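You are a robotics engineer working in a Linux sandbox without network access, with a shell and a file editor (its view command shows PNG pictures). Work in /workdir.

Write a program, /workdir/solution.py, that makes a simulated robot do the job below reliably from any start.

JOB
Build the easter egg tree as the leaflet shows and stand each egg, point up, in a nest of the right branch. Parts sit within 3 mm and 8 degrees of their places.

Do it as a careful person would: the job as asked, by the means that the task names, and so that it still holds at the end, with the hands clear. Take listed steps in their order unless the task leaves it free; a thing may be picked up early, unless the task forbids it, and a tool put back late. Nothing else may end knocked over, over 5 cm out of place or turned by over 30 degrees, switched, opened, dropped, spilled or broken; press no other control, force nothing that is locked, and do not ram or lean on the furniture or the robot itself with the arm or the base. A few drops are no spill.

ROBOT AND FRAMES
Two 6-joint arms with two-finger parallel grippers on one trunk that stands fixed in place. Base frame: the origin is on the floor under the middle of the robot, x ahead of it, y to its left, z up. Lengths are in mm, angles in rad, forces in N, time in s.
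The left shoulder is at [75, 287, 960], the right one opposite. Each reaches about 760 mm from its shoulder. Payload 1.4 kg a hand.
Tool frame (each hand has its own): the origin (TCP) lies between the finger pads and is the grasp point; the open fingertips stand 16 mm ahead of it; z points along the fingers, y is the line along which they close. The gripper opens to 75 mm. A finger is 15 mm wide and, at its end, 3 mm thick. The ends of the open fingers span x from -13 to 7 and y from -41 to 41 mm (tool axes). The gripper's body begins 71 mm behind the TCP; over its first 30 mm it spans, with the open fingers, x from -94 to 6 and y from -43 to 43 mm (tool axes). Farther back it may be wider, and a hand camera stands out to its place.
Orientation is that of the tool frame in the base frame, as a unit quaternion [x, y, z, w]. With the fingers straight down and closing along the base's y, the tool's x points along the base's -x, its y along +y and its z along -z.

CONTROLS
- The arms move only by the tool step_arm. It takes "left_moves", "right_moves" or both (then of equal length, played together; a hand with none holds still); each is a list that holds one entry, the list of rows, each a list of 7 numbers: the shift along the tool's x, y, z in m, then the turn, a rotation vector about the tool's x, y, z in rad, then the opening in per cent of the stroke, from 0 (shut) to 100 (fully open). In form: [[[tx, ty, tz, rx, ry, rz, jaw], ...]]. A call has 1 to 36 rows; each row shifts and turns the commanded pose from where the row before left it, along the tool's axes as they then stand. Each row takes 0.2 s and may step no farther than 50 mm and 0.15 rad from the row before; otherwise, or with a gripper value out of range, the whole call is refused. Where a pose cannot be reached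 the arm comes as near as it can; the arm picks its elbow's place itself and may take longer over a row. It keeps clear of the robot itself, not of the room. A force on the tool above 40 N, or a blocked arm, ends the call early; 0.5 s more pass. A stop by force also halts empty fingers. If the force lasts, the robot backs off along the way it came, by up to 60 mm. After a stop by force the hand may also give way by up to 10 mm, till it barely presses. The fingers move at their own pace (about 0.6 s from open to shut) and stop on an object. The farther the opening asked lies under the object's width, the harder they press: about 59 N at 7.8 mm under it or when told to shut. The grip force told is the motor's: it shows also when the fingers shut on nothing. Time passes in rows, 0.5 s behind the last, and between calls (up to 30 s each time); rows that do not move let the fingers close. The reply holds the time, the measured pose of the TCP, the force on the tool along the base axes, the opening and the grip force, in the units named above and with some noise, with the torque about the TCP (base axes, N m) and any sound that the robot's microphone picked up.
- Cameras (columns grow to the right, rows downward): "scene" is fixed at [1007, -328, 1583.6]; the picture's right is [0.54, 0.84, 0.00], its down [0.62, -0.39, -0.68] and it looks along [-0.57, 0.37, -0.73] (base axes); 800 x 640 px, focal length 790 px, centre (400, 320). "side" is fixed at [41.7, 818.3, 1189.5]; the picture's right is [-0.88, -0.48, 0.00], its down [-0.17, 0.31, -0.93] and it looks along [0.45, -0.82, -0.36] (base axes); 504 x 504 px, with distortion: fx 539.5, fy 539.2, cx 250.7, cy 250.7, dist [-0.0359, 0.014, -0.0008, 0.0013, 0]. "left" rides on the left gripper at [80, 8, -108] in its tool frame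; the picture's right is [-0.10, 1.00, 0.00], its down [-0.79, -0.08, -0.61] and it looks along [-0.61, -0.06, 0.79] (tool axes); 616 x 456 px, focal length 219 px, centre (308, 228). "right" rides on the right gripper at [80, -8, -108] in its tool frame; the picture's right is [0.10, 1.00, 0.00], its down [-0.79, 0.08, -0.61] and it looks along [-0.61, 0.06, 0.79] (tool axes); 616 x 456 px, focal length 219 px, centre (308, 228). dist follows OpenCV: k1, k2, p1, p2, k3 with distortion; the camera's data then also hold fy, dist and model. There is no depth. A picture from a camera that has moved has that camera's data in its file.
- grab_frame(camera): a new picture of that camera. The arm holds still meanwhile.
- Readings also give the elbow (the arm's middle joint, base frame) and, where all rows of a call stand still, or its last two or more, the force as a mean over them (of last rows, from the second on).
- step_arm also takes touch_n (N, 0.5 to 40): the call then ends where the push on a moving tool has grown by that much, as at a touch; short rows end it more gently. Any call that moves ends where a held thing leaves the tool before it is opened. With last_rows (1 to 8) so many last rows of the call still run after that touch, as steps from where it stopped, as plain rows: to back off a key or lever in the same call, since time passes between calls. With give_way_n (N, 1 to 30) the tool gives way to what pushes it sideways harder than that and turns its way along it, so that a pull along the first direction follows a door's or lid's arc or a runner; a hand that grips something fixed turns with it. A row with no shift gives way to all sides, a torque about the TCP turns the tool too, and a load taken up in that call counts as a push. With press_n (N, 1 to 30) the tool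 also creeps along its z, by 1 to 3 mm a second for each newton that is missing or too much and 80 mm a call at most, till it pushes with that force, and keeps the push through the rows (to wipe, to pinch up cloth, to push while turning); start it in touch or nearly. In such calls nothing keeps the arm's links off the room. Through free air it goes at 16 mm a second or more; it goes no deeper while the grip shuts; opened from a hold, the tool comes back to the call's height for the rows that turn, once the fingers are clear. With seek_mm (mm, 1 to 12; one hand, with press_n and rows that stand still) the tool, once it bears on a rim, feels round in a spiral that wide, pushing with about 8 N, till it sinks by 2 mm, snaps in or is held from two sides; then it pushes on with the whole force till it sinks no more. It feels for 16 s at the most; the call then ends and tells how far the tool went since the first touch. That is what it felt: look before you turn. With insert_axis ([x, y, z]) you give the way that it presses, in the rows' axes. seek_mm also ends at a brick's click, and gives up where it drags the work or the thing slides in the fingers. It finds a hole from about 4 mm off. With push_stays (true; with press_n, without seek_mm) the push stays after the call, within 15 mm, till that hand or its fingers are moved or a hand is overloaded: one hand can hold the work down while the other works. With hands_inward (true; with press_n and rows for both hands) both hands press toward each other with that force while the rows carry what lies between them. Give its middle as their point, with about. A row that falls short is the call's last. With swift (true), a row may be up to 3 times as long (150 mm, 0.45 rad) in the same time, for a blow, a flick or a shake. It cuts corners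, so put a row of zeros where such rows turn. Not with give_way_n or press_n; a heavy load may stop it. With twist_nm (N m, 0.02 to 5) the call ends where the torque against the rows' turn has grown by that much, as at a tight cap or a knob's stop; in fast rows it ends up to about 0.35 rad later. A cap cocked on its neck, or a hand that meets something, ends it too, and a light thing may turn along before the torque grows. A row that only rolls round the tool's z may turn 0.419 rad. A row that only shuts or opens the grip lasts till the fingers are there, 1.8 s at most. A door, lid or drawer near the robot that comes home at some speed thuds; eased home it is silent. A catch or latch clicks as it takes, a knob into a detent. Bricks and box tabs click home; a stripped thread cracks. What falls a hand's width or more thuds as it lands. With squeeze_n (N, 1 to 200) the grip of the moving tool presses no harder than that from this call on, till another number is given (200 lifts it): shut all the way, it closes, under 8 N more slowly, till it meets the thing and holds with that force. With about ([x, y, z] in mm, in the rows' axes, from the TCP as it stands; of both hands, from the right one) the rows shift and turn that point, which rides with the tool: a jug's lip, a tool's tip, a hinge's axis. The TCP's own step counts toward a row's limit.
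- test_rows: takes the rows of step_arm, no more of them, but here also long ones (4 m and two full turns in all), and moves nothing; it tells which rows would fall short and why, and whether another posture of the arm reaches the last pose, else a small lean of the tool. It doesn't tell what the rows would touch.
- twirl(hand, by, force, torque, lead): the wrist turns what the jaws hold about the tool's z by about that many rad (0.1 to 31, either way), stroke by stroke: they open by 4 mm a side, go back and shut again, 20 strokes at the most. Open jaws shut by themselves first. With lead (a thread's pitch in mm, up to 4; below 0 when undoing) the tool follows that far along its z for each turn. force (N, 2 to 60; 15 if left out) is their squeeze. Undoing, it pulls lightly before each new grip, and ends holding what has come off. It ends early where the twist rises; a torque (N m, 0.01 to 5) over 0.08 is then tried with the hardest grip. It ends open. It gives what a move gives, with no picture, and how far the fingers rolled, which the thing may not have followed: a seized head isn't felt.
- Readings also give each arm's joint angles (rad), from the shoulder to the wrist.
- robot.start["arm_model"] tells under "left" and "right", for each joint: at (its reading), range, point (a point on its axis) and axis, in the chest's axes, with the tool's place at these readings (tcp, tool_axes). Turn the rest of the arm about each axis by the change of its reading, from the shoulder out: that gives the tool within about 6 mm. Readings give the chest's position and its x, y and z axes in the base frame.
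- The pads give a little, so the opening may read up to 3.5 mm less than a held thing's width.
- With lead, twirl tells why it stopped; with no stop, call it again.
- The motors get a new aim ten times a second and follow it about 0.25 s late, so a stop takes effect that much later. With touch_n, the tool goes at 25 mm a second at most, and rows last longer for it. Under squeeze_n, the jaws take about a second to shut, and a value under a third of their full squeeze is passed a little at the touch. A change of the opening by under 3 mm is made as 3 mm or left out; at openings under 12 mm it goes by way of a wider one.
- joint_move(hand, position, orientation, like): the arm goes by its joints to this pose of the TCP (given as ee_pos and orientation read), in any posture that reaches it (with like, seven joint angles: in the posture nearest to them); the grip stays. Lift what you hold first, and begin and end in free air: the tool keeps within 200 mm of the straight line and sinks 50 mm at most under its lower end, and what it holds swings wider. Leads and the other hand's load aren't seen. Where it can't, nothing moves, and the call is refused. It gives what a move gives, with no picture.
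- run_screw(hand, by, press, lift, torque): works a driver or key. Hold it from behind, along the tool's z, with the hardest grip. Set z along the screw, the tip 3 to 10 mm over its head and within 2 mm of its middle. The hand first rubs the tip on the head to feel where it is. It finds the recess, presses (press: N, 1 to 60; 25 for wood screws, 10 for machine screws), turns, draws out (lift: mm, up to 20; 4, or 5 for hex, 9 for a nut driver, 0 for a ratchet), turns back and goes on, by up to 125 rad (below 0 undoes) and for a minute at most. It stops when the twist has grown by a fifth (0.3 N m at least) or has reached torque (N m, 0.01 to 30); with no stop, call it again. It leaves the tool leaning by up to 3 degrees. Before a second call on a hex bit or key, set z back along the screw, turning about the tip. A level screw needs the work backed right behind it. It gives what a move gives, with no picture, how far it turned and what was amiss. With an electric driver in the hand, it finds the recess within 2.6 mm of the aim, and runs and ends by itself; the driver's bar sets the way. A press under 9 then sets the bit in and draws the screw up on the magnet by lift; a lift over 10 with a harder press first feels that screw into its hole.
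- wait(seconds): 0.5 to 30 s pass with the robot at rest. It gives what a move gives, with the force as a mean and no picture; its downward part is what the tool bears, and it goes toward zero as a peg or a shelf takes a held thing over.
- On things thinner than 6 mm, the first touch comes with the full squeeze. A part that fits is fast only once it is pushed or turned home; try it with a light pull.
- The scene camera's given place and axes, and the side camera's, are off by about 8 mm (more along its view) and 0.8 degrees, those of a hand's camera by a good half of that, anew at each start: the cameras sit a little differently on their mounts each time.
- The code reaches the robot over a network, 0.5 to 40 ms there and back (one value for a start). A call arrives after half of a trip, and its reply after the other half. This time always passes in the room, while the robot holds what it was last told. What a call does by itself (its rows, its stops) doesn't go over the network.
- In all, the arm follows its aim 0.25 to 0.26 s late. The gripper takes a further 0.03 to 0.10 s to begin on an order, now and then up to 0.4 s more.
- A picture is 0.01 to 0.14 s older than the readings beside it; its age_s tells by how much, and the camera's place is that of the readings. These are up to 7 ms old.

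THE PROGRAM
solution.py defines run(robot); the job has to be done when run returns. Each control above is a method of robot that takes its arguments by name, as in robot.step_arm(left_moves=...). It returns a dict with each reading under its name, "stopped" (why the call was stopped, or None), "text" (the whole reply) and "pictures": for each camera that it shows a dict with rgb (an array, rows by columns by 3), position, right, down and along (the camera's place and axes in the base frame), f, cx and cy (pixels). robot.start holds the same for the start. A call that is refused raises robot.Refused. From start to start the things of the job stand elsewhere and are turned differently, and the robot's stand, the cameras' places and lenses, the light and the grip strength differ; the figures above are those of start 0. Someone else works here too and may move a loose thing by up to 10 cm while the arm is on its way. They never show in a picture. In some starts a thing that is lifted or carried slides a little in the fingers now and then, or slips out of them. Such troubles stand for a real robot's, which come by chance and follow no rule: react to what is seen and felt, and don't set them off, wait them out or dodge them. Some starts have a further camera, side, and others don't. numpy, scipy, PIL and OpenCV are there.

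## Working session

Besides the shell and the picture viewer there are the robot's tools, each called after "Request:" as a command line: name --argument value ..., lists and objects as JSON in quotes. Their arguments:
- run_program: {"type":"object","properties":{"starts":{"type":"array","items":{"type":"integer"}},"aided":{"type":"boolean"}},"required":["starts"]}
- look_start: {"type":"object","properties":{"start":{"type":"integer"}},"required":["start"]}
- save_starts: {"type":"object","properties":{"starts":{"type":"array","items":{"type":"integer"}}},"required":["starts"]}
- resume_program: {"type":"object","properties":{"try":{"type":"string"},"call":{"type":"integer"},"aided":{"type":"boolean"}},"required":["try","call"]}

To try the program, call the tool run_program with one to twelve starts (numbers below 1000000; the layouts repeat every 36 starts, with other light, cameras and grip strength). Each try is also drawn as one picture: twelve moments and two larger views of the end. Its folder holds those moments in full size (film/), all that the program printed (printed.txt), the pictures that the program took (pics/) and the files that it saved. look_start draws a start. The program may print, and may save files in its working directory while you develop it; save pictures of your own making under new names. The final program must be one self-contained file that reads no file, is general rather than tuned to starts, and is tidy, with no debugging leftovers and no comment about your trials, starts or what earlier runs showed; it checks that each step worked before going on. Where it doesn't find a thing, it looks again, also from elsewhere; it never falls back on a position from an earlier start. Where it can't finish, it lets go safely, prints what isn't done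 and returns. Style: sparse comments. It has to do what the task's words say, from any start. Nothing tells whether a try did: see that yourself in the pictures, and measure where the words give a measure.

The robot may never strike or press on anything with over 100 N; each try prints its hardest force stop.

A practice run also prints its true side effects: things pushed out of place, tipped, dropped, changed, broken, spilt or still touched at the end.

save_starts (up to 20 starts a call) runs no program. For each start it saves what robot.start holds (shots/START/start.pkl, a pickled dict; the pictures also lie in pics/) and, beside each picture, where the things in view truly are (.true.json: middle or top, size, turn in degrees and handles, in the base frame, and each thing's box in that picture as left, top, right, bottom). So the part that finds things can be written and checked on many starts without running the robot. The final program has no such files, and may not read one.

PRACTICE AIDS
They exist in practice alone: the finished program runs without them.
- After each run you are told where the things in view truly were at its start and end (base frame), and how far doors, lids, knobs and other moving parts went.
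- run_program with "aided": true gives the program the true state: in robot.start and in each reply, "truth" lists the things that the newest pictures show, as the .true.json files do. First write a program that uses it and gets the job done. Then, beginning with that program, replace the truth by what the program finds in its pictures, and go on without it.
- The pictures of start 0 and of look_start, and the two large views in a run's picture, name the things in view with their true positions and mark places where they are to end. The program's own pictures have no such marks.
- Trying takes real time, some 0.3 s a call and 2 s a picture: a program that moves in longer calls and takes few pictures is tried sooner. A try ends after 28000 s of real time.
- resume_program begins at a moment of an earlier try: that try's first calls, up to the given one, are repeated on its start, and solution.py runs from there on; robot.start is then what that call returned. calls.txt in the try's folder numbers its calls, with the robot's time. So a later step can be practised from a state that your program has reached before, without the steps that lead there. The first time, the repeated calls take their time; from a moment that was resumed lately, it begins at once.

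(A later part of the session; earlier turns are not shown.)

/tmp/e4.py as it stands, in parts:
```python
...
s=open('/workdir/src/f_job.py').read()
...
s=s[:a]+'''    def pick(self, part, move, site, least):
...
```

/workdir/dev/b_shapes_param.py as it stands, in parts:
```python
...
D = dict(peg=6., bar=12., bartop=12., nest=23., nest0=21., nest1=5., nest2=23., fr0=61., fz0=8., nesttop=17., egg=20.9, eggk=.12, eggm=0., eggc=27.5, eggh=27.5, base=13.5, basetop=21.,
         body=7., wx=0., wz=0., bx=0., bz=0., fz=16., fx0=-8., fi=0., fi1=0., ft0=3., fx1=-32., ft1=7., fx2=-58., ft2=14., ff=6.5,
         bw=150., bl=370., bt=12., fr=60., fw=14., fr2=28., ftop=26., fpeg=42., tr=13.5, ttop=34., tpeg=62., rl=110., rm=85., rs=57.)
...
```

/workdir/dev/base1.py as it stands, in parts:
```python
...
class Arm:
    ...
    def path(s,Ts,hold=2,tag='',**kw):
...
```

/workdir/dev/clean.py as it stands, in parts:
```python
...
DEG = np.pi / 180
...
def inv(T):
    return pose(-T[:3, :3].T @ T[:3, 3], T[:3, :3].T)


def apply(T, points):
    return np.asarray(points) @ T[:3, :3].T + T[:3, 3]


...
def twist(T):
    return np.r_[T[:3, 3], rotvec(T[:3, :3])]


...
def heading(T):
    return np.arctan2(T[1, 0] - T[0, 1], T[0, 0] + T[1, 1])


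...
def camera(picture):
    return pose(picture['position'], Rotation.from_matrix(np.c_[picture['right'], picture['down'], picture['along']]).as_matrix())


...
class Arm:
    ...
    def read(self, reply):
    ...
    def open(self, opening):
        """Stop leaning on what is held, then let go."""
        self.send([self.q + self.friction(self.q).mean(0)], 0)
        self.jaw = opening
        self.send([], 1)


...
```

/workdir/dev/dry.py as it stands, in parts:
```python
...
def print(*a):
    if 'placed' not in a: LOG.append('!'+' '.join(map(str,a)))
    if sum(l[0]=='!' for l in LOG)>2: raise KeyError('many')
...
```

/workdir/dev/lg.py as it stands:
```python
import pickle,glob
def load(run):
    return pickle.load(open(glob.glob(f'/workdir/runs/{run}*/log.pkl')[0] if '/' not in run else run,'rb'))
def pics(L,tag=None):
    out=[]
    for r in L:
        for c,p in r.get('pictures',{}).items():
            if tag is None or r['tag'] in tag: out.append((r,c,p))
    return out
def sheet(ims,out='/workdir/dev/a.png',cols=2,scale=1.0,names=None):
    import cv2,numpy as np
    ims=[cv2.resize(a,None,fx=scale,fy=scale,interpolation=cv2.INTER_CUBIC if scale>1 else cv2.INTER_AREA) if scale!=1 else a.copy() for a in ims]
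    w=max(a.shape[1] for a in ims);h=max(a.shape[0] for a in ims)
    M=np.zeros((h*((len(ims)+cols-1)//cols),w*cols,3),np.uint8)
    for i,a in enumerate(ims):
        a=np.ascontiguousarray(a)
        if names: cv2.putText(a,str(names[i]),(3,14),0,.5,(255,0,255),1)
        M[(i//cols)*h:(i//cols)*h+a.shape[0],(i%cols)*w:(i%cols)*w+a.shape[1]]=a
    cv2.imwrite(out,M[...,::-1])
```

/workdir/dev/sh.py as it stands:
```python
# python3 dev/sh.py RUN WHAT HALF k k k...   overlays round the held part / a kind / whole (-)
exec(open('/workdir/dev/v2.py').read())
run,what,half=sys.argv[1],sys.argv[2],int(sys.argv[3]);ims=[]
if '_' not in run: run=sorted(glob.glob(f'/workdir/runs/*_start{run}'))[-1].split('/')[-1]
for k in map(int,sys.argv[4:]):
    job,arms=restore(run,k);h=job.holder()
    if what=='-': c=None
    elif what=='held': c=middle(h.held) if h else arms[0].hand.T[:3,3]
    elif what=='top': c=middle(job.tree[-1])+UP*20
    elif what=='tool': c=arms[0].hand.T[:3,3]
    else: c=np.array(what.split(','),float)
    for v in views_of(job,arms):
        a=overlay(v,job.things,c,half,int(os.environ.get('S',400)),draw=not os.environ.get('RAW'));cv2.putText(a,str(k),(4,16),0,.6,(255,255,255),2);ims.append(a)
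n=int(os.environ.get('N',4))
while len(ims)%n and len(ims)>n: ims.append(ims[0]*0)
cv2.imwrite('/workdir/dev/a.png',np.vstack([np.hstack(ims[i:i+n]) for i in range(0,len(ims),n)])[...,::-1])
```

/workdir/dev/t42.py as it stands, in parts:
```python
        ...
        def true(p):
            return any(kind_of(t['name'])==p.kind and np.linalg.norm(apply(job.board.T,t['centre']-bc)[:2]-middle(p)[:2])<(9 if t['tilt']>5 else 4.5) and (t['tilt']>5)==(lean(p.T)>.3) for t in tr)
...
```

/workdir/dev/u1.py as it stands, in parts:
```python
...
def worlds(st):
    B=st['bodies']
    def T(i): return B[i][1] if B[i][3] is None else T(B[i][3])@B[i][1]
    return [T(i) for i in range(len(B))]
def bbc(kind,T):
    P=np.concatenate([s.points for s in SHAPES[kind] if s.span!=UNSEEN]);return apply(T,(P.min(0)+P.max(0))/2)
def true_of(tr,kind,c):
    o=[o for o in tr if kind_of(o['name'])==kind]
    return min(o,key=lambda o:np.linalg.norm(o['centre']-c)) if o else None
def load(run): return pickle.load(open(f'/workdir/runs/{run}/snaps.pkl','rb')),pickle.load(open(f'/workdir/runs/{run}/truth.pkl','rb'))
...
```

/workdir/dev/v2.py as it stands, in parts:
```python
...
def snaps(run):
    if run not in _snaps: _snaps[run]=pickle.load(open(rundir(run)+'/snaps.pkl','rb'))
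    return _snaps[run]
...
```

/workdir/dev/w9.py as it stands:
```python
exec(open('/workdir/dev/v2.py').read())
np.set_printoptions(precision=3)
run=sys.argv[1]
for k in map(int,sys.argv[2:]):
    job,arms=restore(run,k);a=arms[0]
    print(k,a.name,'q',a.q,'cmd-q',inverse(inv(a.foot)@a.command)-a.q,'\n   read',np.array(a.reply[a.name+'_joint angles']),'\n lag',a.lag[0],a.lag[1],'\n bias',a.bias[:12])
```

```bash
cd /workdir; export OMP_NUM_THREADS=1; L=$(grep -n "look#117 " runs/013_start92/log.txt | cut -d: -f1); sed -n "$L,+34p" runs/013_start92/log.txt | cut -c1-180; S=330 N=4 python3 dev/sh.py 92 450,110,880 70 118 119 120 121 122
```

```text
[382 637s] look#117 r 1.0mm 0.1deg m0.68 l 0.3mm 0.0deg m0.63 held [-0.1 -0.5 -0. ] [-0.2 -0.2  0.1] be:81/93 0.9s
[383 640s]   hit r err [-0.5 -0.1 -0.1]
[385 640s] look#118 r 0.2mm 0.1deg m0.71 l 0.2mm 0.0deg m0.43 held [-0.1 -0.1 -0. ] [-0.3  0.2  0.1] be:80/98 1.1s
[387 643s]   open r (49.8,) 49.8
[388 644s]   line r err [ 0.5 -0.4 -0.3] F [-7.2 -7.8 -1.8]
[390 644s]   tipping middle branch [ 0.8  6.9 -1. ]
[390 644s] look#119 r 0.7mm 0.1deg m0.65 l 0.1mm 0.0deg m0.42 be:112/51 2.1s
[390 644s]   tilt blue egg share 0.77 q 1.20 [ 0.6  0.2 -0.7] lean 6.0 hd 5.0 0.4s
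[390 644s] search 0.0s missing [] 
[390 644s] PUT blue egg on middle branch [ 0.5  0.2 -0.8] lean 17.0 hd 5.0 holds True | tree leans [ 2.2  1.8  3.4 11.  10.8 10.  12.6  1.8  1.8]
[390 644s] plan 1.3s blue egg [448.6 105.8 847.9] lean 17.0 hd -174.5 cost 4.1 left to middle branch [616.  107.8 880.9] tilt -50 rough 0
[392 661s] travel 2.4s left err [ 1.2  0.9 -3.2]
[393 661s]   tipping middle branch [-0.2 -7.6 -0.5]
[393 661s]   tipping short branch [ 2.1 -5.3 -0.1]
[393 661s] look#120 l 2.3mm 0.4deg m0.57 be:56/57 sb:283/46 mb:293/44 tp:43/42 tp:67/37 bi:115/43 1.1s
[393 661s]   tilt blue egg share 0.73 q 0.55 [  8.9 -19.4  16. ] lean 75.7 hd -1.6 0.3s
[393 661s] FORGET bird [533.1 105.7 918.9] lean 4.5 hd -0.9
[393 661s] search 0.1s missing ['bird'] 
[393 661s] >> the blue egg is turned otherwise than it seemed
[394 667s] watch 0.4s left True eye-target [-46.6 164.2  74.5]
[395 667s] look#121 l 0.7mm 0.2deg m-0.22 be:41/17 sb:265/37 mb:142/47 tp:49/43 lb:62/56 1.1s
[395 667s]   tilt blue egg share 0.48 q 0.53 [-9.7  2.8  2.1] lean 29.0 hd 0.6 0.4s
[395 667s] search 0.4s missing ['bird'] 
[395 667s] plan 9.2s blue egg [458.2 102.8 859.1] lean 33.8 hd -179.3 cost 1.1 left to middle branch [618.1 106.7 870.5] tilt -35 rough 0
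[396 683s] travel 0.3s left err [ 0.3 -0.5 -1.3]
[397 683s] look#122 l 1.0mm 0.1deg m-0.08 sb:251/37 tp:17/47 mb:138/39 tp:24/54 tp:74/30 1.6s
[397 683s]   tilt blue egg share 0.68 q 0.78 [-11.2  -0.1   0.3] lean 28.7 hd 0.6 0.4s
[397 683s] search 0.2s missing ['bird'] 
[398 687s]   line l err [ 1.   3.  -2.3] F [1.  0.4 2.8]
[399 687s] look#123 l 0.8mm 0.1deg m-0.06 sb:253/31 mb:167/41 tp:41/34 re:27/30 tp:86/31 1.6s
[399 687s]   tilt blue egg share 0.62 q 0.59 [-9.5  5.6 -0.3] lean 33.4 hd -4.9 0.3s
[399 687s]   tilt red egg share 0.69 q -0.27 [  2.3 -21.3  13.5] lean 65.4 hd -12.6 0.3s
[399 687s] search 0.2s missing ['bird'] 
[399 687s] >> the blue egg is turned otherwise than it seemed
[399 687s] plan 8.2s blue egg [459.2 100.6 855.6] lean 37.7 hd 173.6 cost 1.3 left to middle branch [619.1 105.2 871.3] tilt -35 rough 0
```

View /workdir/dev/a.png

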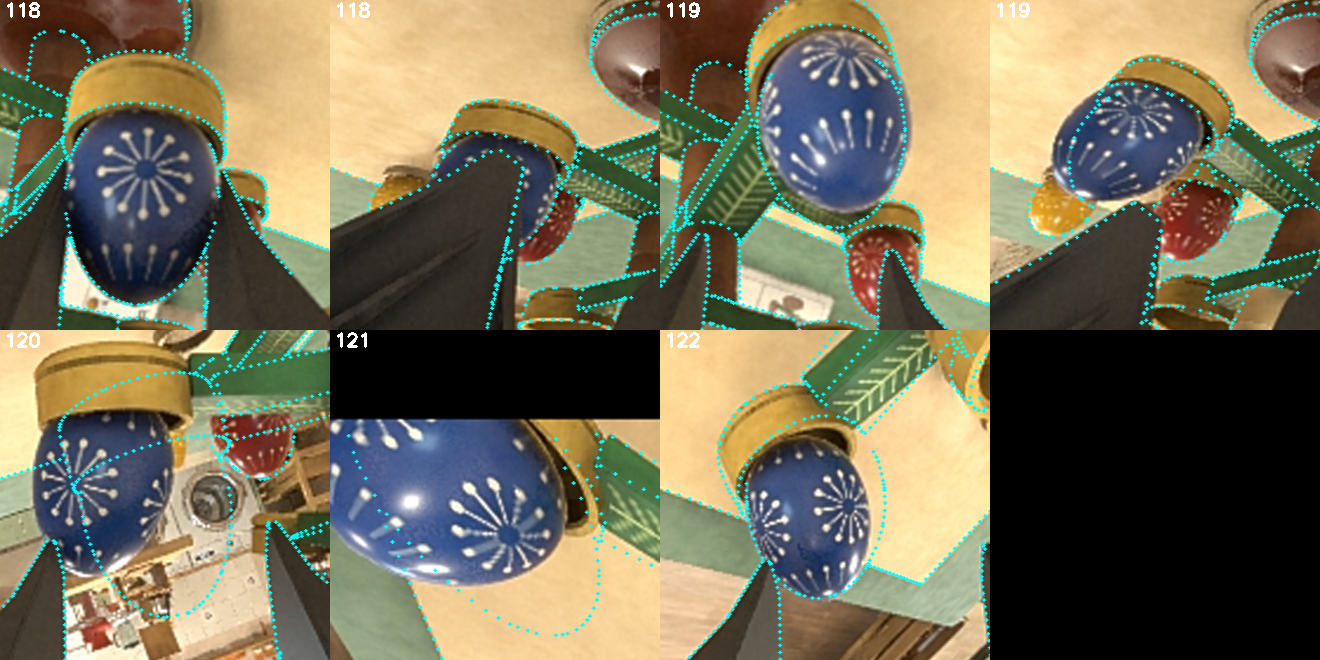

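```bash
cd /workdir; export OMP_NUM_THREADS=1; L=$(grep -n "plan .* long branch" runs/013_start86/log.txt | head -1| cut -d: -f1); sed -n "$L,+36p" runs/013_start86/log.txt | grep -v "search 0.0" | cut -c1-200; tail -12 runs/013_start86/printed.txt | cut -c1-200
```

```text
[94 149s] plan 0.3s long branch [620.6 186.3 752.1] lean 0.2 hd 89.6 cost 8.6 left to board [403.3  70.4 752.1] tilt -20 rough 1
[95 154s] travel 0.2s left err [-2.   2.9 -2.7]
[96 154s] look#29 l 13.9mm 1.7deg m0.70 bo:85/35 0.8s
[97 156s]   line l err [9.5 2.4 2.8] F [-8.9  0.6  0.2]
[98 156s] look#30 l 3.8mm 0.5deg m0.48 bo:69/36 0.4s
[99 159s]   hit l err [ 0.4 -0.6  4. ]
[100 159s] look#31 l 1.8mm 0.2deg m0.56 bo:74/36 bi:29/52 0.3s
[101 161s] REPLY step_arm stopped in row 5 (left hand): the force on the tool passed its limit at 40 N (the readings are from after the stop); the commanded pose is now the measured one []
[103 162s] >> the left arm stopped: stopped in row 5 (left hand): the force on the tool passed its limit at 40 N (the readings are from after the stop); the commanded pose is now the measured one
[103 162s] plan 0.3s long branch [620.9 187.3 752.1] lean 0.1 hd 89.7 cost 9.0 left to board [403.3  70.4 752.1] tilt -35 rough 1
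[104 165s] travel 0.1s left err [1.8 1.3 3.7]
[105 165s] look#32 l 28.3mm 5.8deg m0.55 sb:138/56 mb:267/31 tp:34/59 1.1s
[105 165s] FORGET middle branch [541.5 186.4 752. ] lean 0.1 hd 90.2
[105 165s] search 0.6s missing [] mb [ 17.1 224.7   0. ] lean 0.0 hd 90.1
[106 169s]   line l err [11.   4.7 20.7] F [-1.6  1.7  7.7]
[107 169s] look#33 l 19.6mm 2.8deg m0.37 bo:68/44 lb:198/29 sb:185/34 fo:44/50 tp:38/53 1.1s
[107 169s] FORGET long branch [620.  183.5 752.1] lean 0.1 hd 90.7
[107 169s] FORGET short branch [461.1 185.8 751.9] lean 0.1 hd 89.3
[107 169s] search 0.4s missing ['long branch', 'short branch'] 
[107 169s] >> the long branch is not where it was
[108 177s] watch 0.7s left True eye-target [-147.    40.8  224.9]
[109 177s] look#34 l 7.6mm 2.3deg m0.49 bo:105/57 0.6s
[109 177s] search 1.5s missing ['short branch'] lb [ 89.9 218.5  -0. ] lean 0.0 hd 94.7
[110 182s] watch 0.4s left True eye-target [-121.3   22.1  199.2]
[111 182s] look#35 l 9.5mm 2.0deg m0.60 lb:163/55 0.6s
[111 182s] search 0.5s missing [] sb [-61.1 224.8   0. ] lean 0.0 hd 90.1
[111 182s] plan 0.1s long branch [613.3 179.5 752. ] lean 0.0 hd 94.8 cost 6.1 left to trunk piece [541.1 -37.8 811.7] tilt -50 rough 0
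[112 188s] travel 0.2s left err [0.8 2.6 3.6]
[113 188s] look#36 l 20.6mm 3.9deg m0.53 re:17/59 bi:18/44 1.0s
[114 190s]   line l err [5.  3.6 2.1] F [-5.7  0.4  1.2]
[115 190s] look#37 l 9.4mm 1.2deg m0.51 bo:68/44 re:16/44 bi:17/41 sb:152/59 1.4s
[116 194s] REPLY step_arm stopped in row 7 (left hand): the force on the tool passed its limit at 40 N (the readings are from after the stop); the commanded pose is now the measured one []
the trunk piece is held awkwardly
the left arm stopped: stopped in row 5 (left hand): the force on the tool passed its limit at 40 N (the readings are from after the stop); the commanded pose is now the measured one
the long branch is not where it was
the left arm stopped: stopped in row 7 (left hand): the force on the tool passed its limit at 40 N (the readings are from after the stop); the commanded pose is now the measured one
the long branch has turned in the fingers
the long branch is held awkwardly
there is no place to put the long branch down
the long branch has turned in the fingers
no hold takes the long branch to its place
no hold takes the long branch to its place
no hold takes the long branch to its place
Not done: the long branch is not in its place. Not on the tree: long branch, middle branch, short branch, red egg, red egg, blue egg, blue egg, yellow egg, yellow egg, trunk piece, trunk piece, bird
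```

```bash
cd /workdir; export OMP_NUM_THREADS=1; python3 dev/w9.py 013_start86 9 14 20 28 29 30 31 32 33 2>&1 | cut -c1-260; S=400 N=3 python3 dev/sh.py 86 - 70 28 29 30 31 32 33; L=$(grep -n "grip" runs/013_start86/log.txt | head -1| cut -d: -f1); sed -n "$L,+60p" runs/013_start86/log.txt | grep -v "search 0.0" | grep -v " miss " | cut -c1-170 | head -48
```

```text
9 right q [0.333 1.245 0.543 1.096 0.21  0.652] cmd-q [ 0.001 -0.028 -0.04   0.023 -0.001  0.004] 
   read [0.333 1.246 0.    0.543 1.096 1.78  0.653] 
 lag [-0.008 -0.025 -0.018 -0.015 -0.013 -0.014] [0.007 0.027 0.009 0.018 0.016 0.012] 
 bias [-0.001  0.003  0.004 -0.023 -0.011 -0.011  0.     0.     0.004  0.004  0.001  0.   ]
14 right q [ 0.273  1.077  0.99   0.826 -0.234 -0.738] cmd-q [-0.003  0.029  0.015 -0.015 -0.016 -0.015] 
   read [ 0.272  1.077  0.     0.99   0.826  1.337 -0.738] 
 lag [-0.008 -0.031 -0.017 -0.02  -0.012 -0.015] [0.007 0.024 0.016 0.014 0.016 0.012] 
 bias [-0.002 -0.001  0.004 -0.02  -0.014 -0.01   0.     0.     0.006  0.006 -0.     0.   ]
20 right q [ 0.494  1.082  0.775  0.918 -0.001  0.045] cmd-q [-0.004 -0.038  0.004  0.008 -0.009  0.01 ] 
   read [0.494 1.082 0.    0.775 0.918 1.569 0.044] 
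 lag [-0.008 -0.029 -0.003 -0.021 -0.008 -0.013] [0.01  0.024 0.011 0.01  0.019 0.011] 
 bias [-0.005  0.013 -0.003 -0.018 -0.009 -0.02   0.     0.003  0.004  0.005 -0.     0.   ]
28 right q [0.497 1.067 0.726 0.997 0.013 0.07 ] cmd-q [ 0.    -0.037 -0.023  0.015  0.005  0.001] 
   read [0.497 1.066 0.    0.726 0.997 1.585 0.07 ] 
 lag [-0.008 -0.03  -0.015 -0.029 -0.008 -0.017] [0.008 0.029 0.018 0.013 0.014 0.011] 
 bias [-0.004  0.013 -0.002 -0.019 -0.007 -0.02   0.     0.004  0.006  0.005 -0.     0.   ]
29 left q [0.024 1.199 0.627 1.096 0.278 1.063] cmd-q [-0.     0.021 -0.023  0.013 -0.013  0.012] 
   read [-0.024  1.199  0.     0.627  1.096  1.293 -1.063] 
 lag [-0.005 -0.026 -0.022 -0.019 -0.013 -0.014] [0.003 0.02  0.012 0.017 0.017 0.013] 
 bias [ 0.045  0.039  0.05   0.007  0.032  0.049  0.     0.007  0.009 -0.021 -0.002  0.   ]
30 left q [0.007 1.307 0.516 1.018 0.272 1.032] cmd-q [-0.006  0.006  0.018 -0.009 -0.012 -0.014] 
   read [-0.007  1.307  0.     0.517  1.019  1.299 -1.033] 
 lag [-0.005 -0.026 -0.022 -0.015 -0.013 -0.014] [0.003 0.013 0.012 0.017 0.017 0.013] 
 bias [ 0.039  0.052  0.038  0.01   0.04   0.049  0.     0.001  0.006 -0.012 -0.     0.   ]
31 left q [0.01  1.321 0.489 1.07  0.272 1.037] cmd-q [-0.001  0.001 -0.008 -0.002 -0.001  0.002] 
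   read [-0.01   1.321  0.     0.489  1.07   1.299 -1.037] 
 lag [-0.005 -0.026 -0.023 -0.015 -0.014 -0.014] [0.003 0.016 0.012 0.016 0.017 0.014] 
 bias [ 0.037  0.06   0.034  0.013  0.04   0.05   0.    -0.     0.002 -0.013  0.     0.   ]
32 left q [0.095 1.091 0.876 0.805 0.514 1.07 ] cmd-q [ 0.002 -0.026  0.016 -0.017  0.022  0.01 ] 
   read [-0.094  1.091  0.     0.876  0.805  1.058 -1.07 ] 
 lag [-0.005 -0.026 -0.023 -0.015 -0.014 -0.014] [0.003 0.016 0.012 0.016 0.017 0.014] 
 bias [ 0.043  0.051 -0.017 -0.019  0.036  0.043  0.    -0.001 -0.006 -0.021  0.003  0.   ]
33 left q [0.085 1.102 1.006 0.717 0.513 1.035] cmd-q [-0.01   0.042  0.037 -0.024 -0.009 -0.013] 
   read [-0.084  1.101  0.     1.005  0.717  1.058 -1.035] 
 lag [-0.007 -0.026 -0.023 -0.019 -0.014 -0.013] [0.003 0.016 0.012 0.016 0.017 0.014] 
 bias [ 0.04   0.096  0.053 -0.019  0.042  0.049  0.    -0.024 -0.051 -0.022  0.003  0.   ]
[20 62s]   grip r (40,) 26.1 36.3
[21 62s] look#8 r 0.7mm 0.1deg m0.57 held [-0.5 -0.3 -0.2] [-1.3 -0.2  0.1] pe:78/59 0.4s
[22 64s]   line r err [-1.7 -1.4 -3. ] F [ 0.3 -0.5 -3.9]
[22 64s] >> the trunk piece is held awkwardly
[23 64s] look#9 r 0.7mm 0.1deg m0.68 held [ 0.  -0.5  0.3] [-2.5 -0.   0.1] tp:151/82 0.3s
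[24 68s] travel 0.1s right err [-0.2 -0.2 -4.9]
[25 68s] look#10 r 1.7mm 0.2deg m0.60 held [-0.1  0.3  0.4] [-0.4 -0.  -0.1] be:25/56 tp:154/85 0.4s
[25 68s]   spin trunk piece by -0.0 hd 120.0
[26 70s]   line r err [-1.8  0.2 -0.3] F [3.9 0.7 4.9]
[27 70s] look#11 r 0.9mm 0.2deg m0.60 held [ 0.1 -0.1  0.1] [-0.8 -0.   0. ] tp:154/82 0.4s
[29 72s]   open r (36.1,) 35.9
[30 73s]   line r err [-1.1 -0.6  0.1] F [ 0.1  0.4 -2.3]
[31 73s] look#12 r 0.5mm 0.1deg m0.64 be:26/58 0.5s
[31 73s] PUT trunk piece on board [-1.6 -1.2 -0. ] lean 0.0 hd 118.9 holds True | tree leans []
[31 73s] plan 0.4s trunk piece [ 562.3 -150.4  752. ] lean 0.0 hd 119.0 cost 0.9 right to peg [540.8 -38.6 777.9] tilt -20 rough 0
[32 77s] travel 0.1s right err [ 1.1 -0.5 -3. ]
[33 77s] look#13 r 0.3mm 0.1deg m0.60 lb:26/46 0.4s
[33 77s]   spin trunk piece by -1.4 hd 120.5
[34 79s]   line r err [1.8 0.  1.6] F [0.7 1.2 2.5]
[35 79s] look#14 r 0.4mm 0.1deg m0.63  0.4s
[36 81s]   grip r (40,) 26.1 36.7
[37 81s] look#15 r 0.2mm 0.0deg m0.63 held [ 0.4  0.  -0.1] [-0.1  0.1  0.8] ha:162/57 0.4s
[38 84s]   line r err [-2.  -0.4 -3.2] F [ 0.8 -0.9 -3.4]
[39 87s] travel 0.2s right err [ -7.1  -0.6 -10. ]
[40 90s] watch 0.6s left True eye-target [-123.7  222.4   71.2]
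[42 90s] look#16 r 0.7mm 0.5deg m0.73 l 4.0mm 0.7deg m0.62 held [-1.   0.9 -0.1] [1.  1.1 0.1] tp:82/29 tp:175/71 ha:195/58 0.9s
[42 90s]   spin trunk piece by 0.0 hd 91.0
[43 92s]   line r err [-0.1  0.3  1.5] F [ 9.9  6.7 -0.4]
[45 92s] look#17 r 0.5mm 0.1deg m0.72 l 0.2mm 0.1deg m0.63 held [-0.  -0.  -0.1] [-0.4 -0.   0.2] tp:82/28 tp:176/74 0.8s
[46 95s]   hit r err [2.5 0.4 5.3]
[47 97s]   hit r err [ 0.7 -1.1  0.2]
[48 99s]   hit r err [0.9 0.3 0.3]
[49 101s]   hit r err [1.8 0.  2.9]
[50 103s]   hit r err [1.3 0.5 0.6]
[52 103s] look#18 r 0.2mm 0.1deg m0.74 l 0.2mm 0.0deg m0.63 held [-0.  0.  0.] [-0.2 -0.1  0.2] tp:82/24 tp:168/74 0.8s
[53 106s]   hit r err [2.  0.3 3.6]
[54 108s]   hit r err [0.4 0.7 1.3]
[56 108s] look#19 r 0.1mm 0.0deg m0.76 l 0.2mm 0.0deg m0.62 held [0. 0. 0.] [-0.1 -0.1  0.1] tp:82/27 tp:175/75 0.8s
[57 110s]   dip r moved [-2.  -0.9 -7.3] F [-6.6 -4.2  1.8]
[58 111s]   line r err [ 0.3 -0.7  4.9] F [10.7  4.8  1.2]
[59 113s]   line r err [-0.3  0.3  5. ] F [10.2  5.2  0.9]
[60 114s]   line r err [2.1 0.8 1.6] F [ 6.6  4.2 -0.8]
[62 114s] look#20 r 0.3mm 0.1deg m0.74 l 0.1mm 0.0deg m0.60 held [ 0.2 -0.3 -0.4] [-0.  -0.   0.1] tp:82/28 tp:178/71 0.7s
[62 114s]   spin trunk piece by -0.0 hd 89.8
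```

View /workdir/dev/a.png

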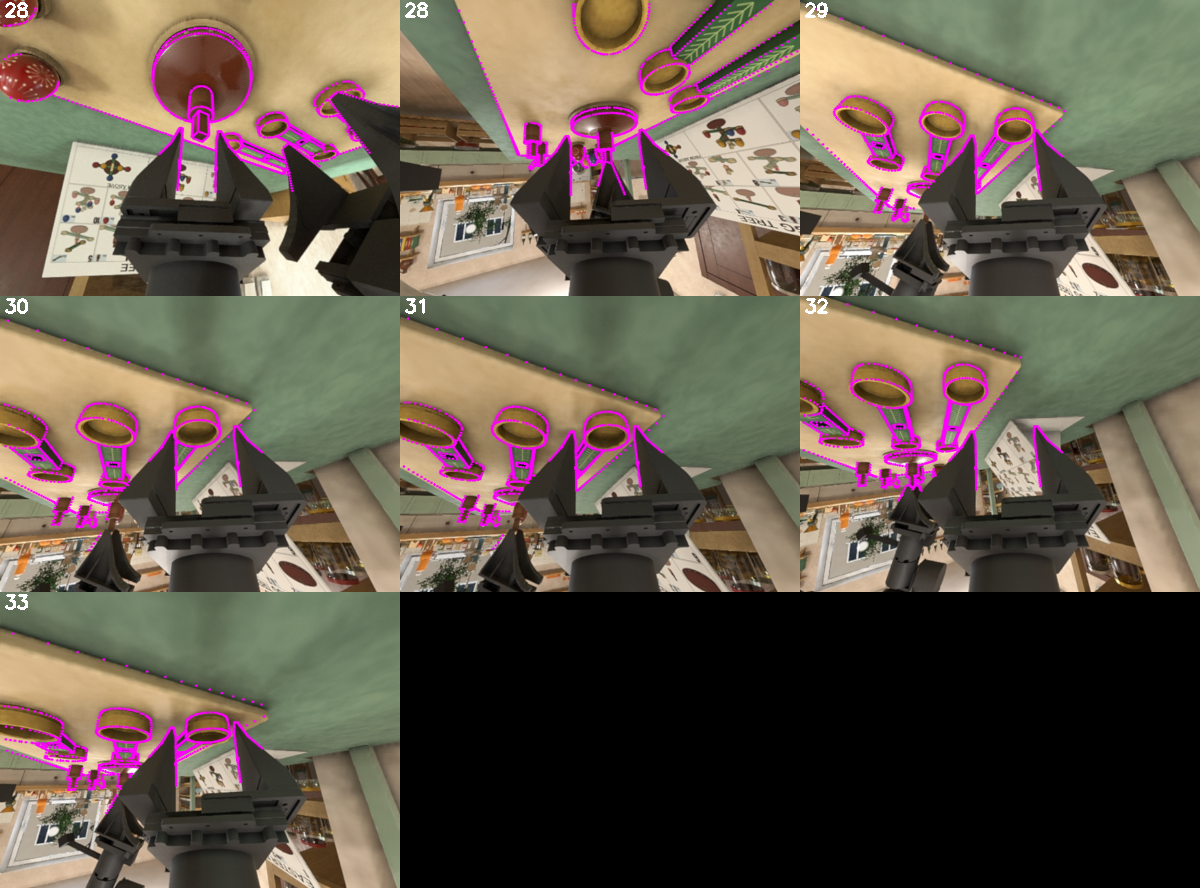

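```bash
cd /workdir; export OMP_NUM_THREADS=1; cat > dev/x8.py <<'E'
# world model against truth, in the board's frame, at given looks
exec(open('/workdir/dev/u1.py').read().split("if __name__")[0])
import re,glob
for r in sorted(glob.glob('/workdir/runs/%s'%sys.argv[1])):
  run=r.split('/')[-1];SN,TR=load(run)
  for k in map(int,sys.argv[2:]):
    st=SN[k]['after'];W=worlds(st);B=st['bodies'];tr=[o for p in range(max(st['pic']-5,1),st['pic']+1) for o in TR.get(p) or []]
    bo=[o for o in tr if 'board' in o['name']][0];c0=np.array(bo['centre'],float);c0[2]=752;out=[]
    for i in range(1,len(B)-4):
        kind=B[i][0]
        if kind=='peg': continue
        c=apply(inv(W[0]),bbc(kind,W[i]))+c0;t=true_of(tr,kind,c)
        if t: out.append('%s(%d,%d)'%(kind[:2],*np.rint(c-t['centre'])[:2]))
    print(run[-2:],k,'board',(W[0][:3,3]-c0)[:2],'%.1f'%(heading(W[0])/DEG),' '.join(out))
E
python3 dev/x8.py '013_*' 4 | cut -c1-220; python3 dev/x8.py 013_start86 0 1 2 3 28 29 31 33 35| cut -c1-220; head -14 runs/013_start86/log.txt | cut -c1-330
```

```text
72 4 board [ 5.6 -0.3] -0.0 sh(0,0) bl(-1,0) ye(0,0) mi(0,0) lo(0,0) tr(0,0) fo(0,0) ye(0,0) bl(-1,0) tr(0,0) re(-1,0) tr(0,0) re(0,0) bi(-1,0)
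73 4 board [-0.7 -1.3] 0.2 ye(-1,0) re(-1,0) bl(-2,0) mi(-1,0) lo(0,0) sh(-1,0) tr(-1,0) fo(-1,0) tr(-1,0) bl(-2,0) re(-2,-1) ye(-1,0) tr(-1,0) bi(-2,-1)
74 4 board [ 0.9 -4.2] -0.5 sh(0,0) bl(-1,0) mi(0,0) bi(-1,-1) lo(0,0) ye(0,0) fo(0,0) bl(-1,0) ye(0,0) re(0,0) tr(0,0) tr(0,0) re(-1,1) tr(0,1)
76 4 board [-0.7 -2.8] -0.6 ye(-3,0) bl(-3,0) mi(-1,0) lo(-1,0) sh(-2,-1) bi(-3,1) bl(-3,0) ye(-2,0) fo(-3,0) tr(-2,-1) re(-3,0) tr(-3,1) re(-3,0) tr(-2,1)
79 4 board [-5.1  5.3] 1.0 mi(-1,-5) sh(0,-6) lo(-1,-4) tr(-1,0) fo(-3,-2) ye(-2,0) tr(-1,0) bl(-2,0) ye(0,1) re(-1,2) tr(-2,0) bl(1,2) re(0,2)
81 4 board [-0.2  5.2] 0.2 bl(-1,1) lo(0,0) ye(-1,0) mi(-1,0) sh(-1,0) tr(-1,1) fo(-1,1) re(-1,1) ye(-1,1) bl(-1,1) tr(0,1) tr(-1,0) re(-1,1) bi(-2,0)
83 4 board [-6.8  8.2] 1.9 ye(-1,0) sh(0,0) mi(0,0) tr(-1,1) re(-1,0) lo(0,0) ye(-1,-1) tr(-1,0) bl(-1,0) fo(-1,0) bi(-2,0) tr(-1,1) bl(-1,0) re(1,3)
86 4 board [3.6 0.7] 0.1 bl(-3,1) lo(-1,1) re(-3,0) sh(-2,0) mi(-2,1) tr(-3,1) fo(-3,2) bl(-3,0) re(-3,0) tr(-2,1) ye(-2,-1) tr(-2,1) bi(-3,2) ye(-2,-2)
87 4 board [-6.1  1. ] 2.1 sh(0,0) mi(0,0) ye(0,0) lo(0,0) ye(-1,0) bl(-1,0) re(0,-1) tr(0,0) fo(0,0) tr(0,0) bl(-1,0) re(-1,0) tr(0,-1) bi(-1,0)
89 4 board [0.8 3.6] 1.2 ye(-2,0) bl(-3,0) mi(-2,0) lo(-1,0) sh(-2,0) tr(-2,0) re(-3,0) bl(-3,0) ye(-2,0) tr(-2,0) re(-3,0) fo(-3,0) bi(-3,0) tr(-3,0)
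92 4 board [ 2.1 -3.6] 0.1 ye(-4,0) fo(-3,-2) bl(-4,0) lo(-1,0) sh(-2,-2) bi(-3,0) tr(-3,-2) mi(-2,-2) tr(-3,-1) ye(-3,0) bl(-3,0) re(-3,2) re(-3,-1) tr(-2,1)
99 4 board [12.2  1.5] -0.4 mi(0,0) lo(0,0) re(-1,0) tr(0,0) ye(-1,1) tr(-1,1) fo(-2,1) re(-2,0) tr(-2,0) ye(-2,1) bl(-1,2) bl(1,3) sh(6,4)
86 0 board [3.6 0.7] 0.1 bl(-4,1) lo(-1,1) re(-3,1) sh(-2,0) mi(-2,1) tr(-2,1) fo(-4,2) bl(-3,0) re(-3,0) tr(-2,1) ye(-3,-1) tr(-2,0)
86 1 board [3.6 0.7] 0.1 bl(-3,1) lo(-1,1) re(-3,1) sh(-2,0) mi(-2,1) tr(-2,1) fo(-4,2) bl(-3,0) re(-3,0) tr(-2,1) ye(-3,-1) tr(-3,0)
86 2 board [3.6 0.7] 0.1 bl(-3,1) lo(-1,1) re(-3,0) sh(-2,0) mi(-2,1) tr(-3,1) fo(-4,2) bl(-3,0) re(-3,0) tr(-2,1) ye(-3,-1) tr(-3,0) bi(-3,2) ye(-2,-2)
86 3 board [3.6 0.7] 0.1 bl(-3,1) lo(-1,1) re(-3,1) sh(-2,0) mi(-2,1) tr(-3,1) fo(-3,1) bl(-3,0) re(-3,0) tr(-2,1) ye(-2,-1) tr(-2,1) bi(-3,2) ye(-2,-2)
86 28 board [3.6 0.7] 0.1 bl(-3,1) lo(-2,0) re(-2,0) sh(-2,1) mi(-2,0) tr(-2,1) fo(-3,2) bl(-3,0) re(-2,0) tr(-1,2) ye(-2,-1) tr(-2,1) bi(-3,2) ye(-2,-2)
86 29 board [3.6 0.7] 0.1 bl(-3,1) lo(-2,1) re(-2,0) sh(-2,1) mi(-2,0) tr(-2,1) fo(-3,2) bl(-3,0) re(-2,0) tr(-1,2) ye(-2,-1) tr(-2,1) bi(-3,2) ye(-2,-2)
86 31 board [3.6 0.7] 0.1 bl(-3,1) lo(-2,1) re(-2,0) sh(-1,0) mi(-1,1) tr(-2,1) fo(-3,2) bl(-3,0) re(-2,0) tr(-1,2) ye(-2,-1) tr(-2,1) bi(-3,2) ye(-2,-2)
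86 33 board [3.6 0.7] 0.1 bl(-3,1) lo(-2,-1) re(-2,0) sh(-2,0) tr(-2,1) fo(-2,2) bl(-3,0) re(-2,0) tr(-2,2) ye(-2,-1) tr(-2,1) bi(-3,2) ye(-2,-2) mi(-2,0)
86 35 board [3.6 0.7] 0.1 bl(-3,1) re(-2,0) tr(-2,1) fo(-3,2) bl(-3,0) re(-2,0) tr(-1,2) ye(-2,-1) tr(-3,1) bi(-3,3) ye(-2,-2) mi(-2,-1) lo(-2,-2)
[4 6s]   spin trunk piece by 2.1 hd 0.2
[4 6s]   spin trunk piece by -2.4 hd -21.0
[4 6s]   spin trunk piece by 46.6 hd 38.3
[4 6s] search 25.9s missing ['yellow egg', 'bird'] be [  16.4 -249.5   -0. ] lean 0.0 hd 10.9; lb [ 99.1 226.1   0. ] lean 0.1 hd 90.2; re [  16.9 -174.5   -0. ] lean 0.0 hd -7.6; sb [-62.1 224.9   0. ] lean 0.1 hd 89.8; mb [ 18.4 225.8  -0. ] lean 0.0 hd 89.9; tp [ -82.5 -186.2   -0. ] lean 0.1 hd -0.8; fo [16.3  1.8 -0. ] lean
[5 37s] watch 0.4s left True eye-target [-52.7 166.2 119.3]
[6 37s] look#0 l 8.1mm 1.0deg m0.68  0.3s
[6 37s] search 0.2s missing ['yellow egg', 'bird'] 
[7 42s] watch 0.5s right True eye-target [-50.3 154.6 125.8]
[8 42s] look#1 r 6.6mm 0.9deg m0.59 tp:112/53 0.3s
[8 42s] search 0.9s missing [] bi [ -82.6 -317.9    0. ] lean 0.0 hd -3.5; ye [  18. -327.   -0.] lean 0.0 hd -8.0
[8 42s] board [523.6 -39.3 752. ] lean 0.0 hd 0.1 hands [array([-3.8,  3.6,  4.1]), array([0.9, 0.5, 2.5])]
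[8 42s] plan 0.4s trunk piece [ 584.1 -128.8  752. ] lean 0.0 hd 33.0 cost 1.1 right to peg [540.  -37.4 778. ] tilt -20 rough 0
[9 48s] travel 0.3s right err [6.3 2.2 4.7]
[10 48s] look#3 r 1.4mm 0.2deg m0.58 lb:52/54 0.4s
```

```bash
cd /workdir; export OMP_NUM_THREADS=1; python3 - <<'E'
import json,glob,collections
c=collections.Counter()
for f in glob.glob('shots/*/pics/*scene*.true.json'):
    t=json.load(open(f));t=t if isinstance(t,list) else t.get('things',t)
    for o in t:
        if 'board' in o['name']: c[tuple(o['size']),o['yaw']]+=1
print(c)
E
S=640 N=2 python3 dev/sh.py 86 - 70 29 31 32 33
```

```text
Counter({((740.0, 300.0, 20.0), -90.0): 56})
```

View /workdir/dev/a.png

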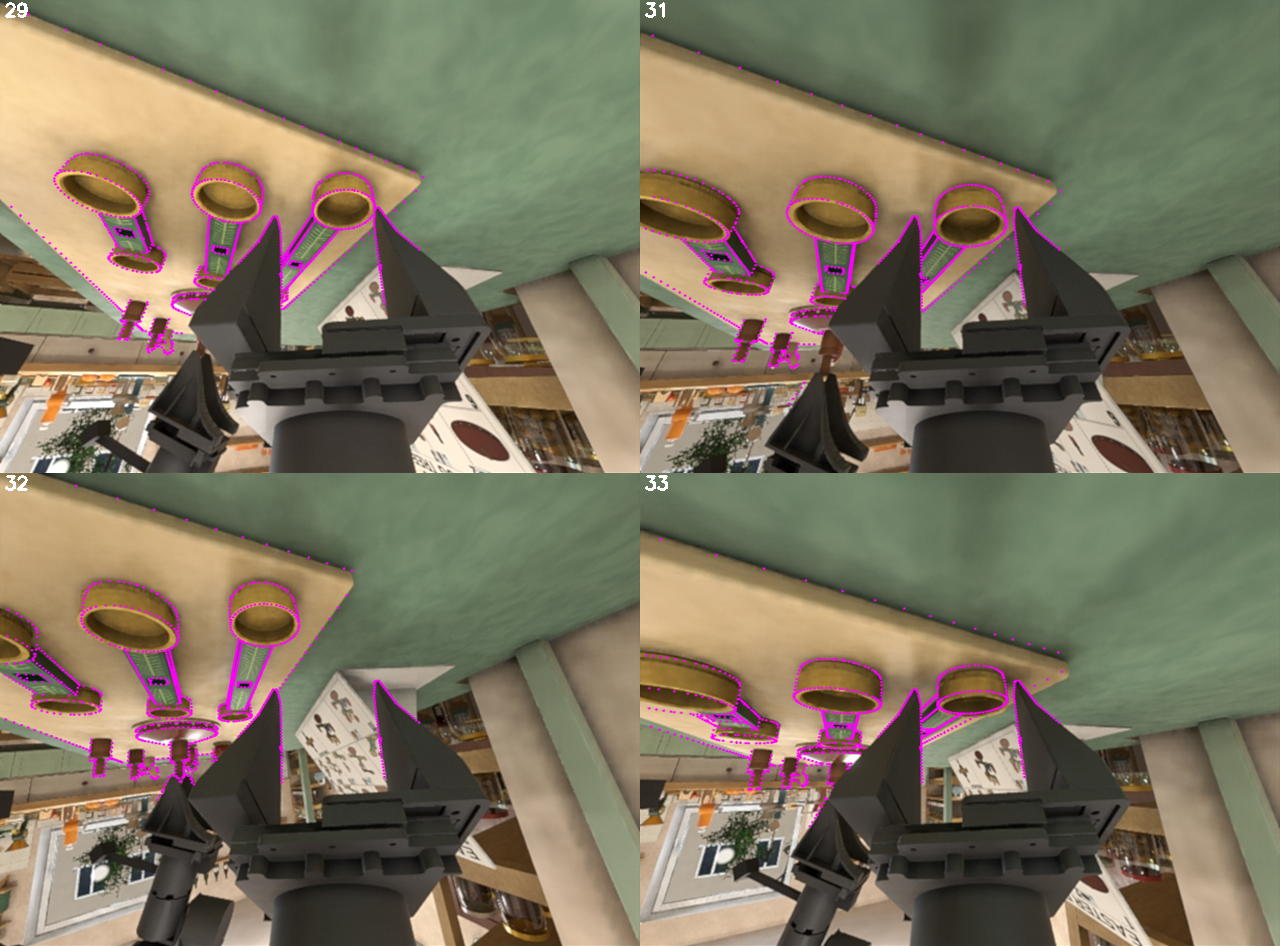

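```bash
cd /workdir; export OMP_NUM_THREADS=1; cat > dev/x9.py <<'E'
# picture's told camera against the last reading
exec(open('/workdir/dev/v2.py').read())
for r in sorted(glob.glob('/workdir/runs/%s'%sys.argv[1])):
    run=r.split('/')[-1];SN=snaps(run);D=[]
    fs=sorted((x for x in glob.glob(f'{r}/pics/*.png') if '/000_' not in x),key=lambda x:int(os.path.basename(x).split('_')[0]))
    for k,sn in enumerate(SN):
        if 'before' not in sn: continue
        for j,n in enumerate(sn['arms']):
            if sn['before']['pic']+j>=len(fs): continue
            a=sn['before']['arms'][n=='right'];p=json.load(open(fs[sn['before']['pic']+j][:-4]+'.json'))
            d=twist(inv(a['told']@a['mount'])@camera(p));D.append((np.linalg.norm(d[:3]),k,n[0],a['q'][2]))
    D.sort(reverse=True);print(run[-2:],'median %.2f'%np.median([d[0] for d in D]),' '.join('#%d%s %.1f'%(k,n,d) for d,k,n,_ in D[:6]),'| min q2',['%.2f#%d'%(d[3],d[1]) for d in sorted(D,key=lambda d:d[3])[:3]])
E
python3 dev/x9.py '013_*'; python3 dev/w9.py 013_start86 36 37 38 | grep -E "^3|bias" | cut -c1-200; grep -B3 "passed its limit" runs/013_start99/log.txt | head -5 | cut -c1-150; sed -n 95,106p runs/013_start86/calls.txt | cut -c1-200
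```

```text
72 median 0.94 #117r 4.3 #116r 4.0 #115r 3.7 #114r 3.1 #108r 3.1 #160r 3.0 | min q2 ['0.53#155', '0.53#156', '0.57#154']
73 median 1.09 #48r 2.9 #154r 2.7 #92l 2.5 #72r 2.5 #27r 2.4 #47r 2.4 | min q2 ['0.38#121', '0.43#124', '0.53#122']
74 median 0.86 #99l 3.2 #39r 3.0 #12r 2.8 #98l 2.7 #11r 2.6 #38r 2.5 | min q2 ['0.63#79', '0.69#80', '0.70#26']
76 median 1.15 #72r 5.7 #71r 5.6 #70r 5.5 #69r 5.3 #68r 5.2 #20l 4.9 | min q2 ['0.66#8', '0.76#72', '0.76#71']
79 median 1.04 #23r 3.3 #31r 3.3 #131r 3.3 #49l 3.3 #151r 3.2 #32r 3.2 | min q2 ['0.45#34', '0.46#35', '0.49#36']
81 median 1.10 #87r 4.6 #62r 4.4 #49r 4.3 #48r 4.3 #47r 4.3 #46r 4.1 | min q2 ['0.51#121', '0.67#122', '0.69#153']
83 median 0.57 #114r 8.4 #113r 8.4 #112r 8.3 #111r 8.1 #110r 8.0 #109r 8.0 | min q2 ['0.67#43', '0.67#42', '0.67#41']
86 median 0.84 #71r 11.4 #70r 11.3 #69r 11.0 #68r 10.8 #67r 10.6 #66r 10.2 | min q2 ['0.48#37', '0.49#31', '0.52#30']
87 median 0.64 #35r 3.9 #34r 3.6 #79r 3.5 #78r 3.3 #33r 3.3 #25r 3.3 | min q2 ['0.62#135', '0.65#111', '0.72#140']
89 median 1.19 #101r 3.8 #45r 3.8 #100r 3.7 #56r 3.4 #99r 3.4 #98r 3.2 | min q2 ['0.44#86', '0.49#177', '0.50#87']
92 median 0.72 #141r 3.7 #140r 3.6 #139r 3.3 #63r 3.1 #67r 3.0 #138r 3.0 | min q2 ['0.58#72', '0.58#73', '0.58#74']
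99 median 1.38 #82r 9.2 #81r 9.0 #80r 9.0 #79r 8.9 #78r 8.8 #77r 8.8 | min q2 ['0.77#82', '0.77#81', '0.77#80']
36 left q [-0.029  1.305  0.551  1.126  0.821  1.414] cmd-q [ 0.001  0.052 -0.072  0.045  0.029  0.022] 
 bias [ 0.051  0.092  0.03   0.042  0.033  0.058  0.    -0.008 -0.032 -0.019  0.012  0.   ]
37 left q [-0.032  1.385  0.476  1.044  0.84   1.407] cmd-q [-0.007  0.002  0.019 -0.029  0.023 -0.013] 
 bias [ 0.046  0.096  0.028  0.039  0.035  0.06   0.    -0.018 -0.037 -0.018  0.012  0.   ]
38 left q [-0.345  1.116  0.829  0.578  0.329  0.528] cmd-q [ 0.002  0.029 -0.025 -0.009  0.02   0.016] 
 bias [ 0.046  0.095  0.02   0.039  0.032  0.048  0.    -0.016 -0.041 -0.02   0.01   0.   ]
[465 784s]   spin trunk piece by -14.2 hd -48.2
[465 784s] search 0.6s missing [] tp [141.6  42.4  -0. ] lean 0.0 hd -47.8
[465 784s] plan 0.8s trunk piece [524.1 202.9 752. ] lean 0.0 hd -48.2 cost 0.6 left to peg [405.3 165.  777.8] tilt 0 rough 0
[466 789s] REPLY step_arm stopped in row 15 (left hand): the force on the tool passed its limit at 40 N (the readings are from after the stop); the co
[468 791s] >> the left arm stopped: stopped in row 15 (left hand): the force on the tool passed its limit at 40 N (the readings are from after the sto
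95 153.8 s step_arm
96 153.8 s grab_frame
97 156.4 s step_arm
98 156.5 s grab_frame
99 158.9 s step_arm
100 158.9 s grab_frame
101 160.7 s step_arm
102 161.5 s joint_move
103 162.5 s wait
104 165.2 s step_arm
105 165.3 s grab_frame
106 169.2 s step_arm
```

```bash
cd /workdir; export OMP_NUM_THREADS=1; cat > /tmp/a.py <<'E'
exec(open('/workdir/dev/v2.py').read())
A=[[],[]]
for r in sorted(glob.glob('/workdir/runs/013_*')):
    run=r.split('/')[-1];SN=snaps(run)
    fs=sorted((x for x in glob.glob(f'{r}/pics/*.png') if '/000_' not in x),key=lambda x:int(os.path.basename(x).split('_')[0]))
    for k,sn in enumerate(SN):
        if 'before' not in sn: continue
        for j,n in enumerate(sn['arms']):
            if sn['before']['pic']+j>=len(fs): continue
            a=sn['before']['arms'][n=='right'];p=json.load(open(fs[sn['before']['pic']+j][:-4]+'.json'))
            d=twist(inv(a['told']@a['mount'])@camera(p));A[j].append(np.linalg.norm(d[:3]))
            if run[-2:]=='86' and 28<k<39: print(k,n,d[:3],d[3:]/DEG,p.get('age_s'),a['reply'][n+'_contact_force'])
print([np.percentile(a,[10,50,90,99]) for a in A]);print(p)
E
python3 /tmp/a.py
```

```text
29 left [-0.57 -0.14 -0.1 ] [-0.05 -0.07 -0.08] 0.037 [-10.8, 0.3, -0.1]
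30 left [-0.11 -0.08 -0.18] [-0.12 -0.09 -0.02] 0.045 [-8.9, 0.6, 0.2]
31 left [-0.05 -0.2  -0.15] [-0.12 -0.07  0.  ] 0.031 [-7.8, 0.9, 0.3]
32 left [-0.41 -0.04 -0.46] [ 0.02 -0.07 -0.1 ] 0.017 [10.4, 0.6, 0.4]
33 left [-0.15 -0.12  0.17] [-0.04 -0.08 -0.11] 0.034 [-1.6, 1.7, 7.7]
34 left [-0.11 -0.13  0.26] [-0.07 -0.07 -0.05] 0.019 [8.9, -3.3, 2.6]
35 left [-0.1  -0.83 -0.15] [-0.17 -0.07 -0.08] 0.042 [6.1, -2.9, 1.4]
36 left [-0.38 -0.03 -0.11] [-0.16  0.   -0.11] 0.037 [-11.1, -1.3, 1.3]
37 left [ 0.49  0.16 -0.34] [-0.17  0.04  0.05] 0.035 [-5.7, 0.4, 1.2]
38 left [ 0.01 -0.61 -0.24] [-0.15 -0.1  -0.04] 0.043 [-10.3, 3.3, 0.0]
[array([0.24, 0.57, 1.81, 2.85]), array([0.64, 1.96, 5.35, 9.04])]
{'position': [252.6, 268.3, 927.0], 'right': [-0.0304, 0.9772, 0.2104], 'down': [0.8523, -0.0847, 0.5162], 'along': [0.5223, 0.1949, -0.8302], 'f': 219.0, 'cx': 308.0, 'cy': 228.0, 'age_s': 0.039}
```

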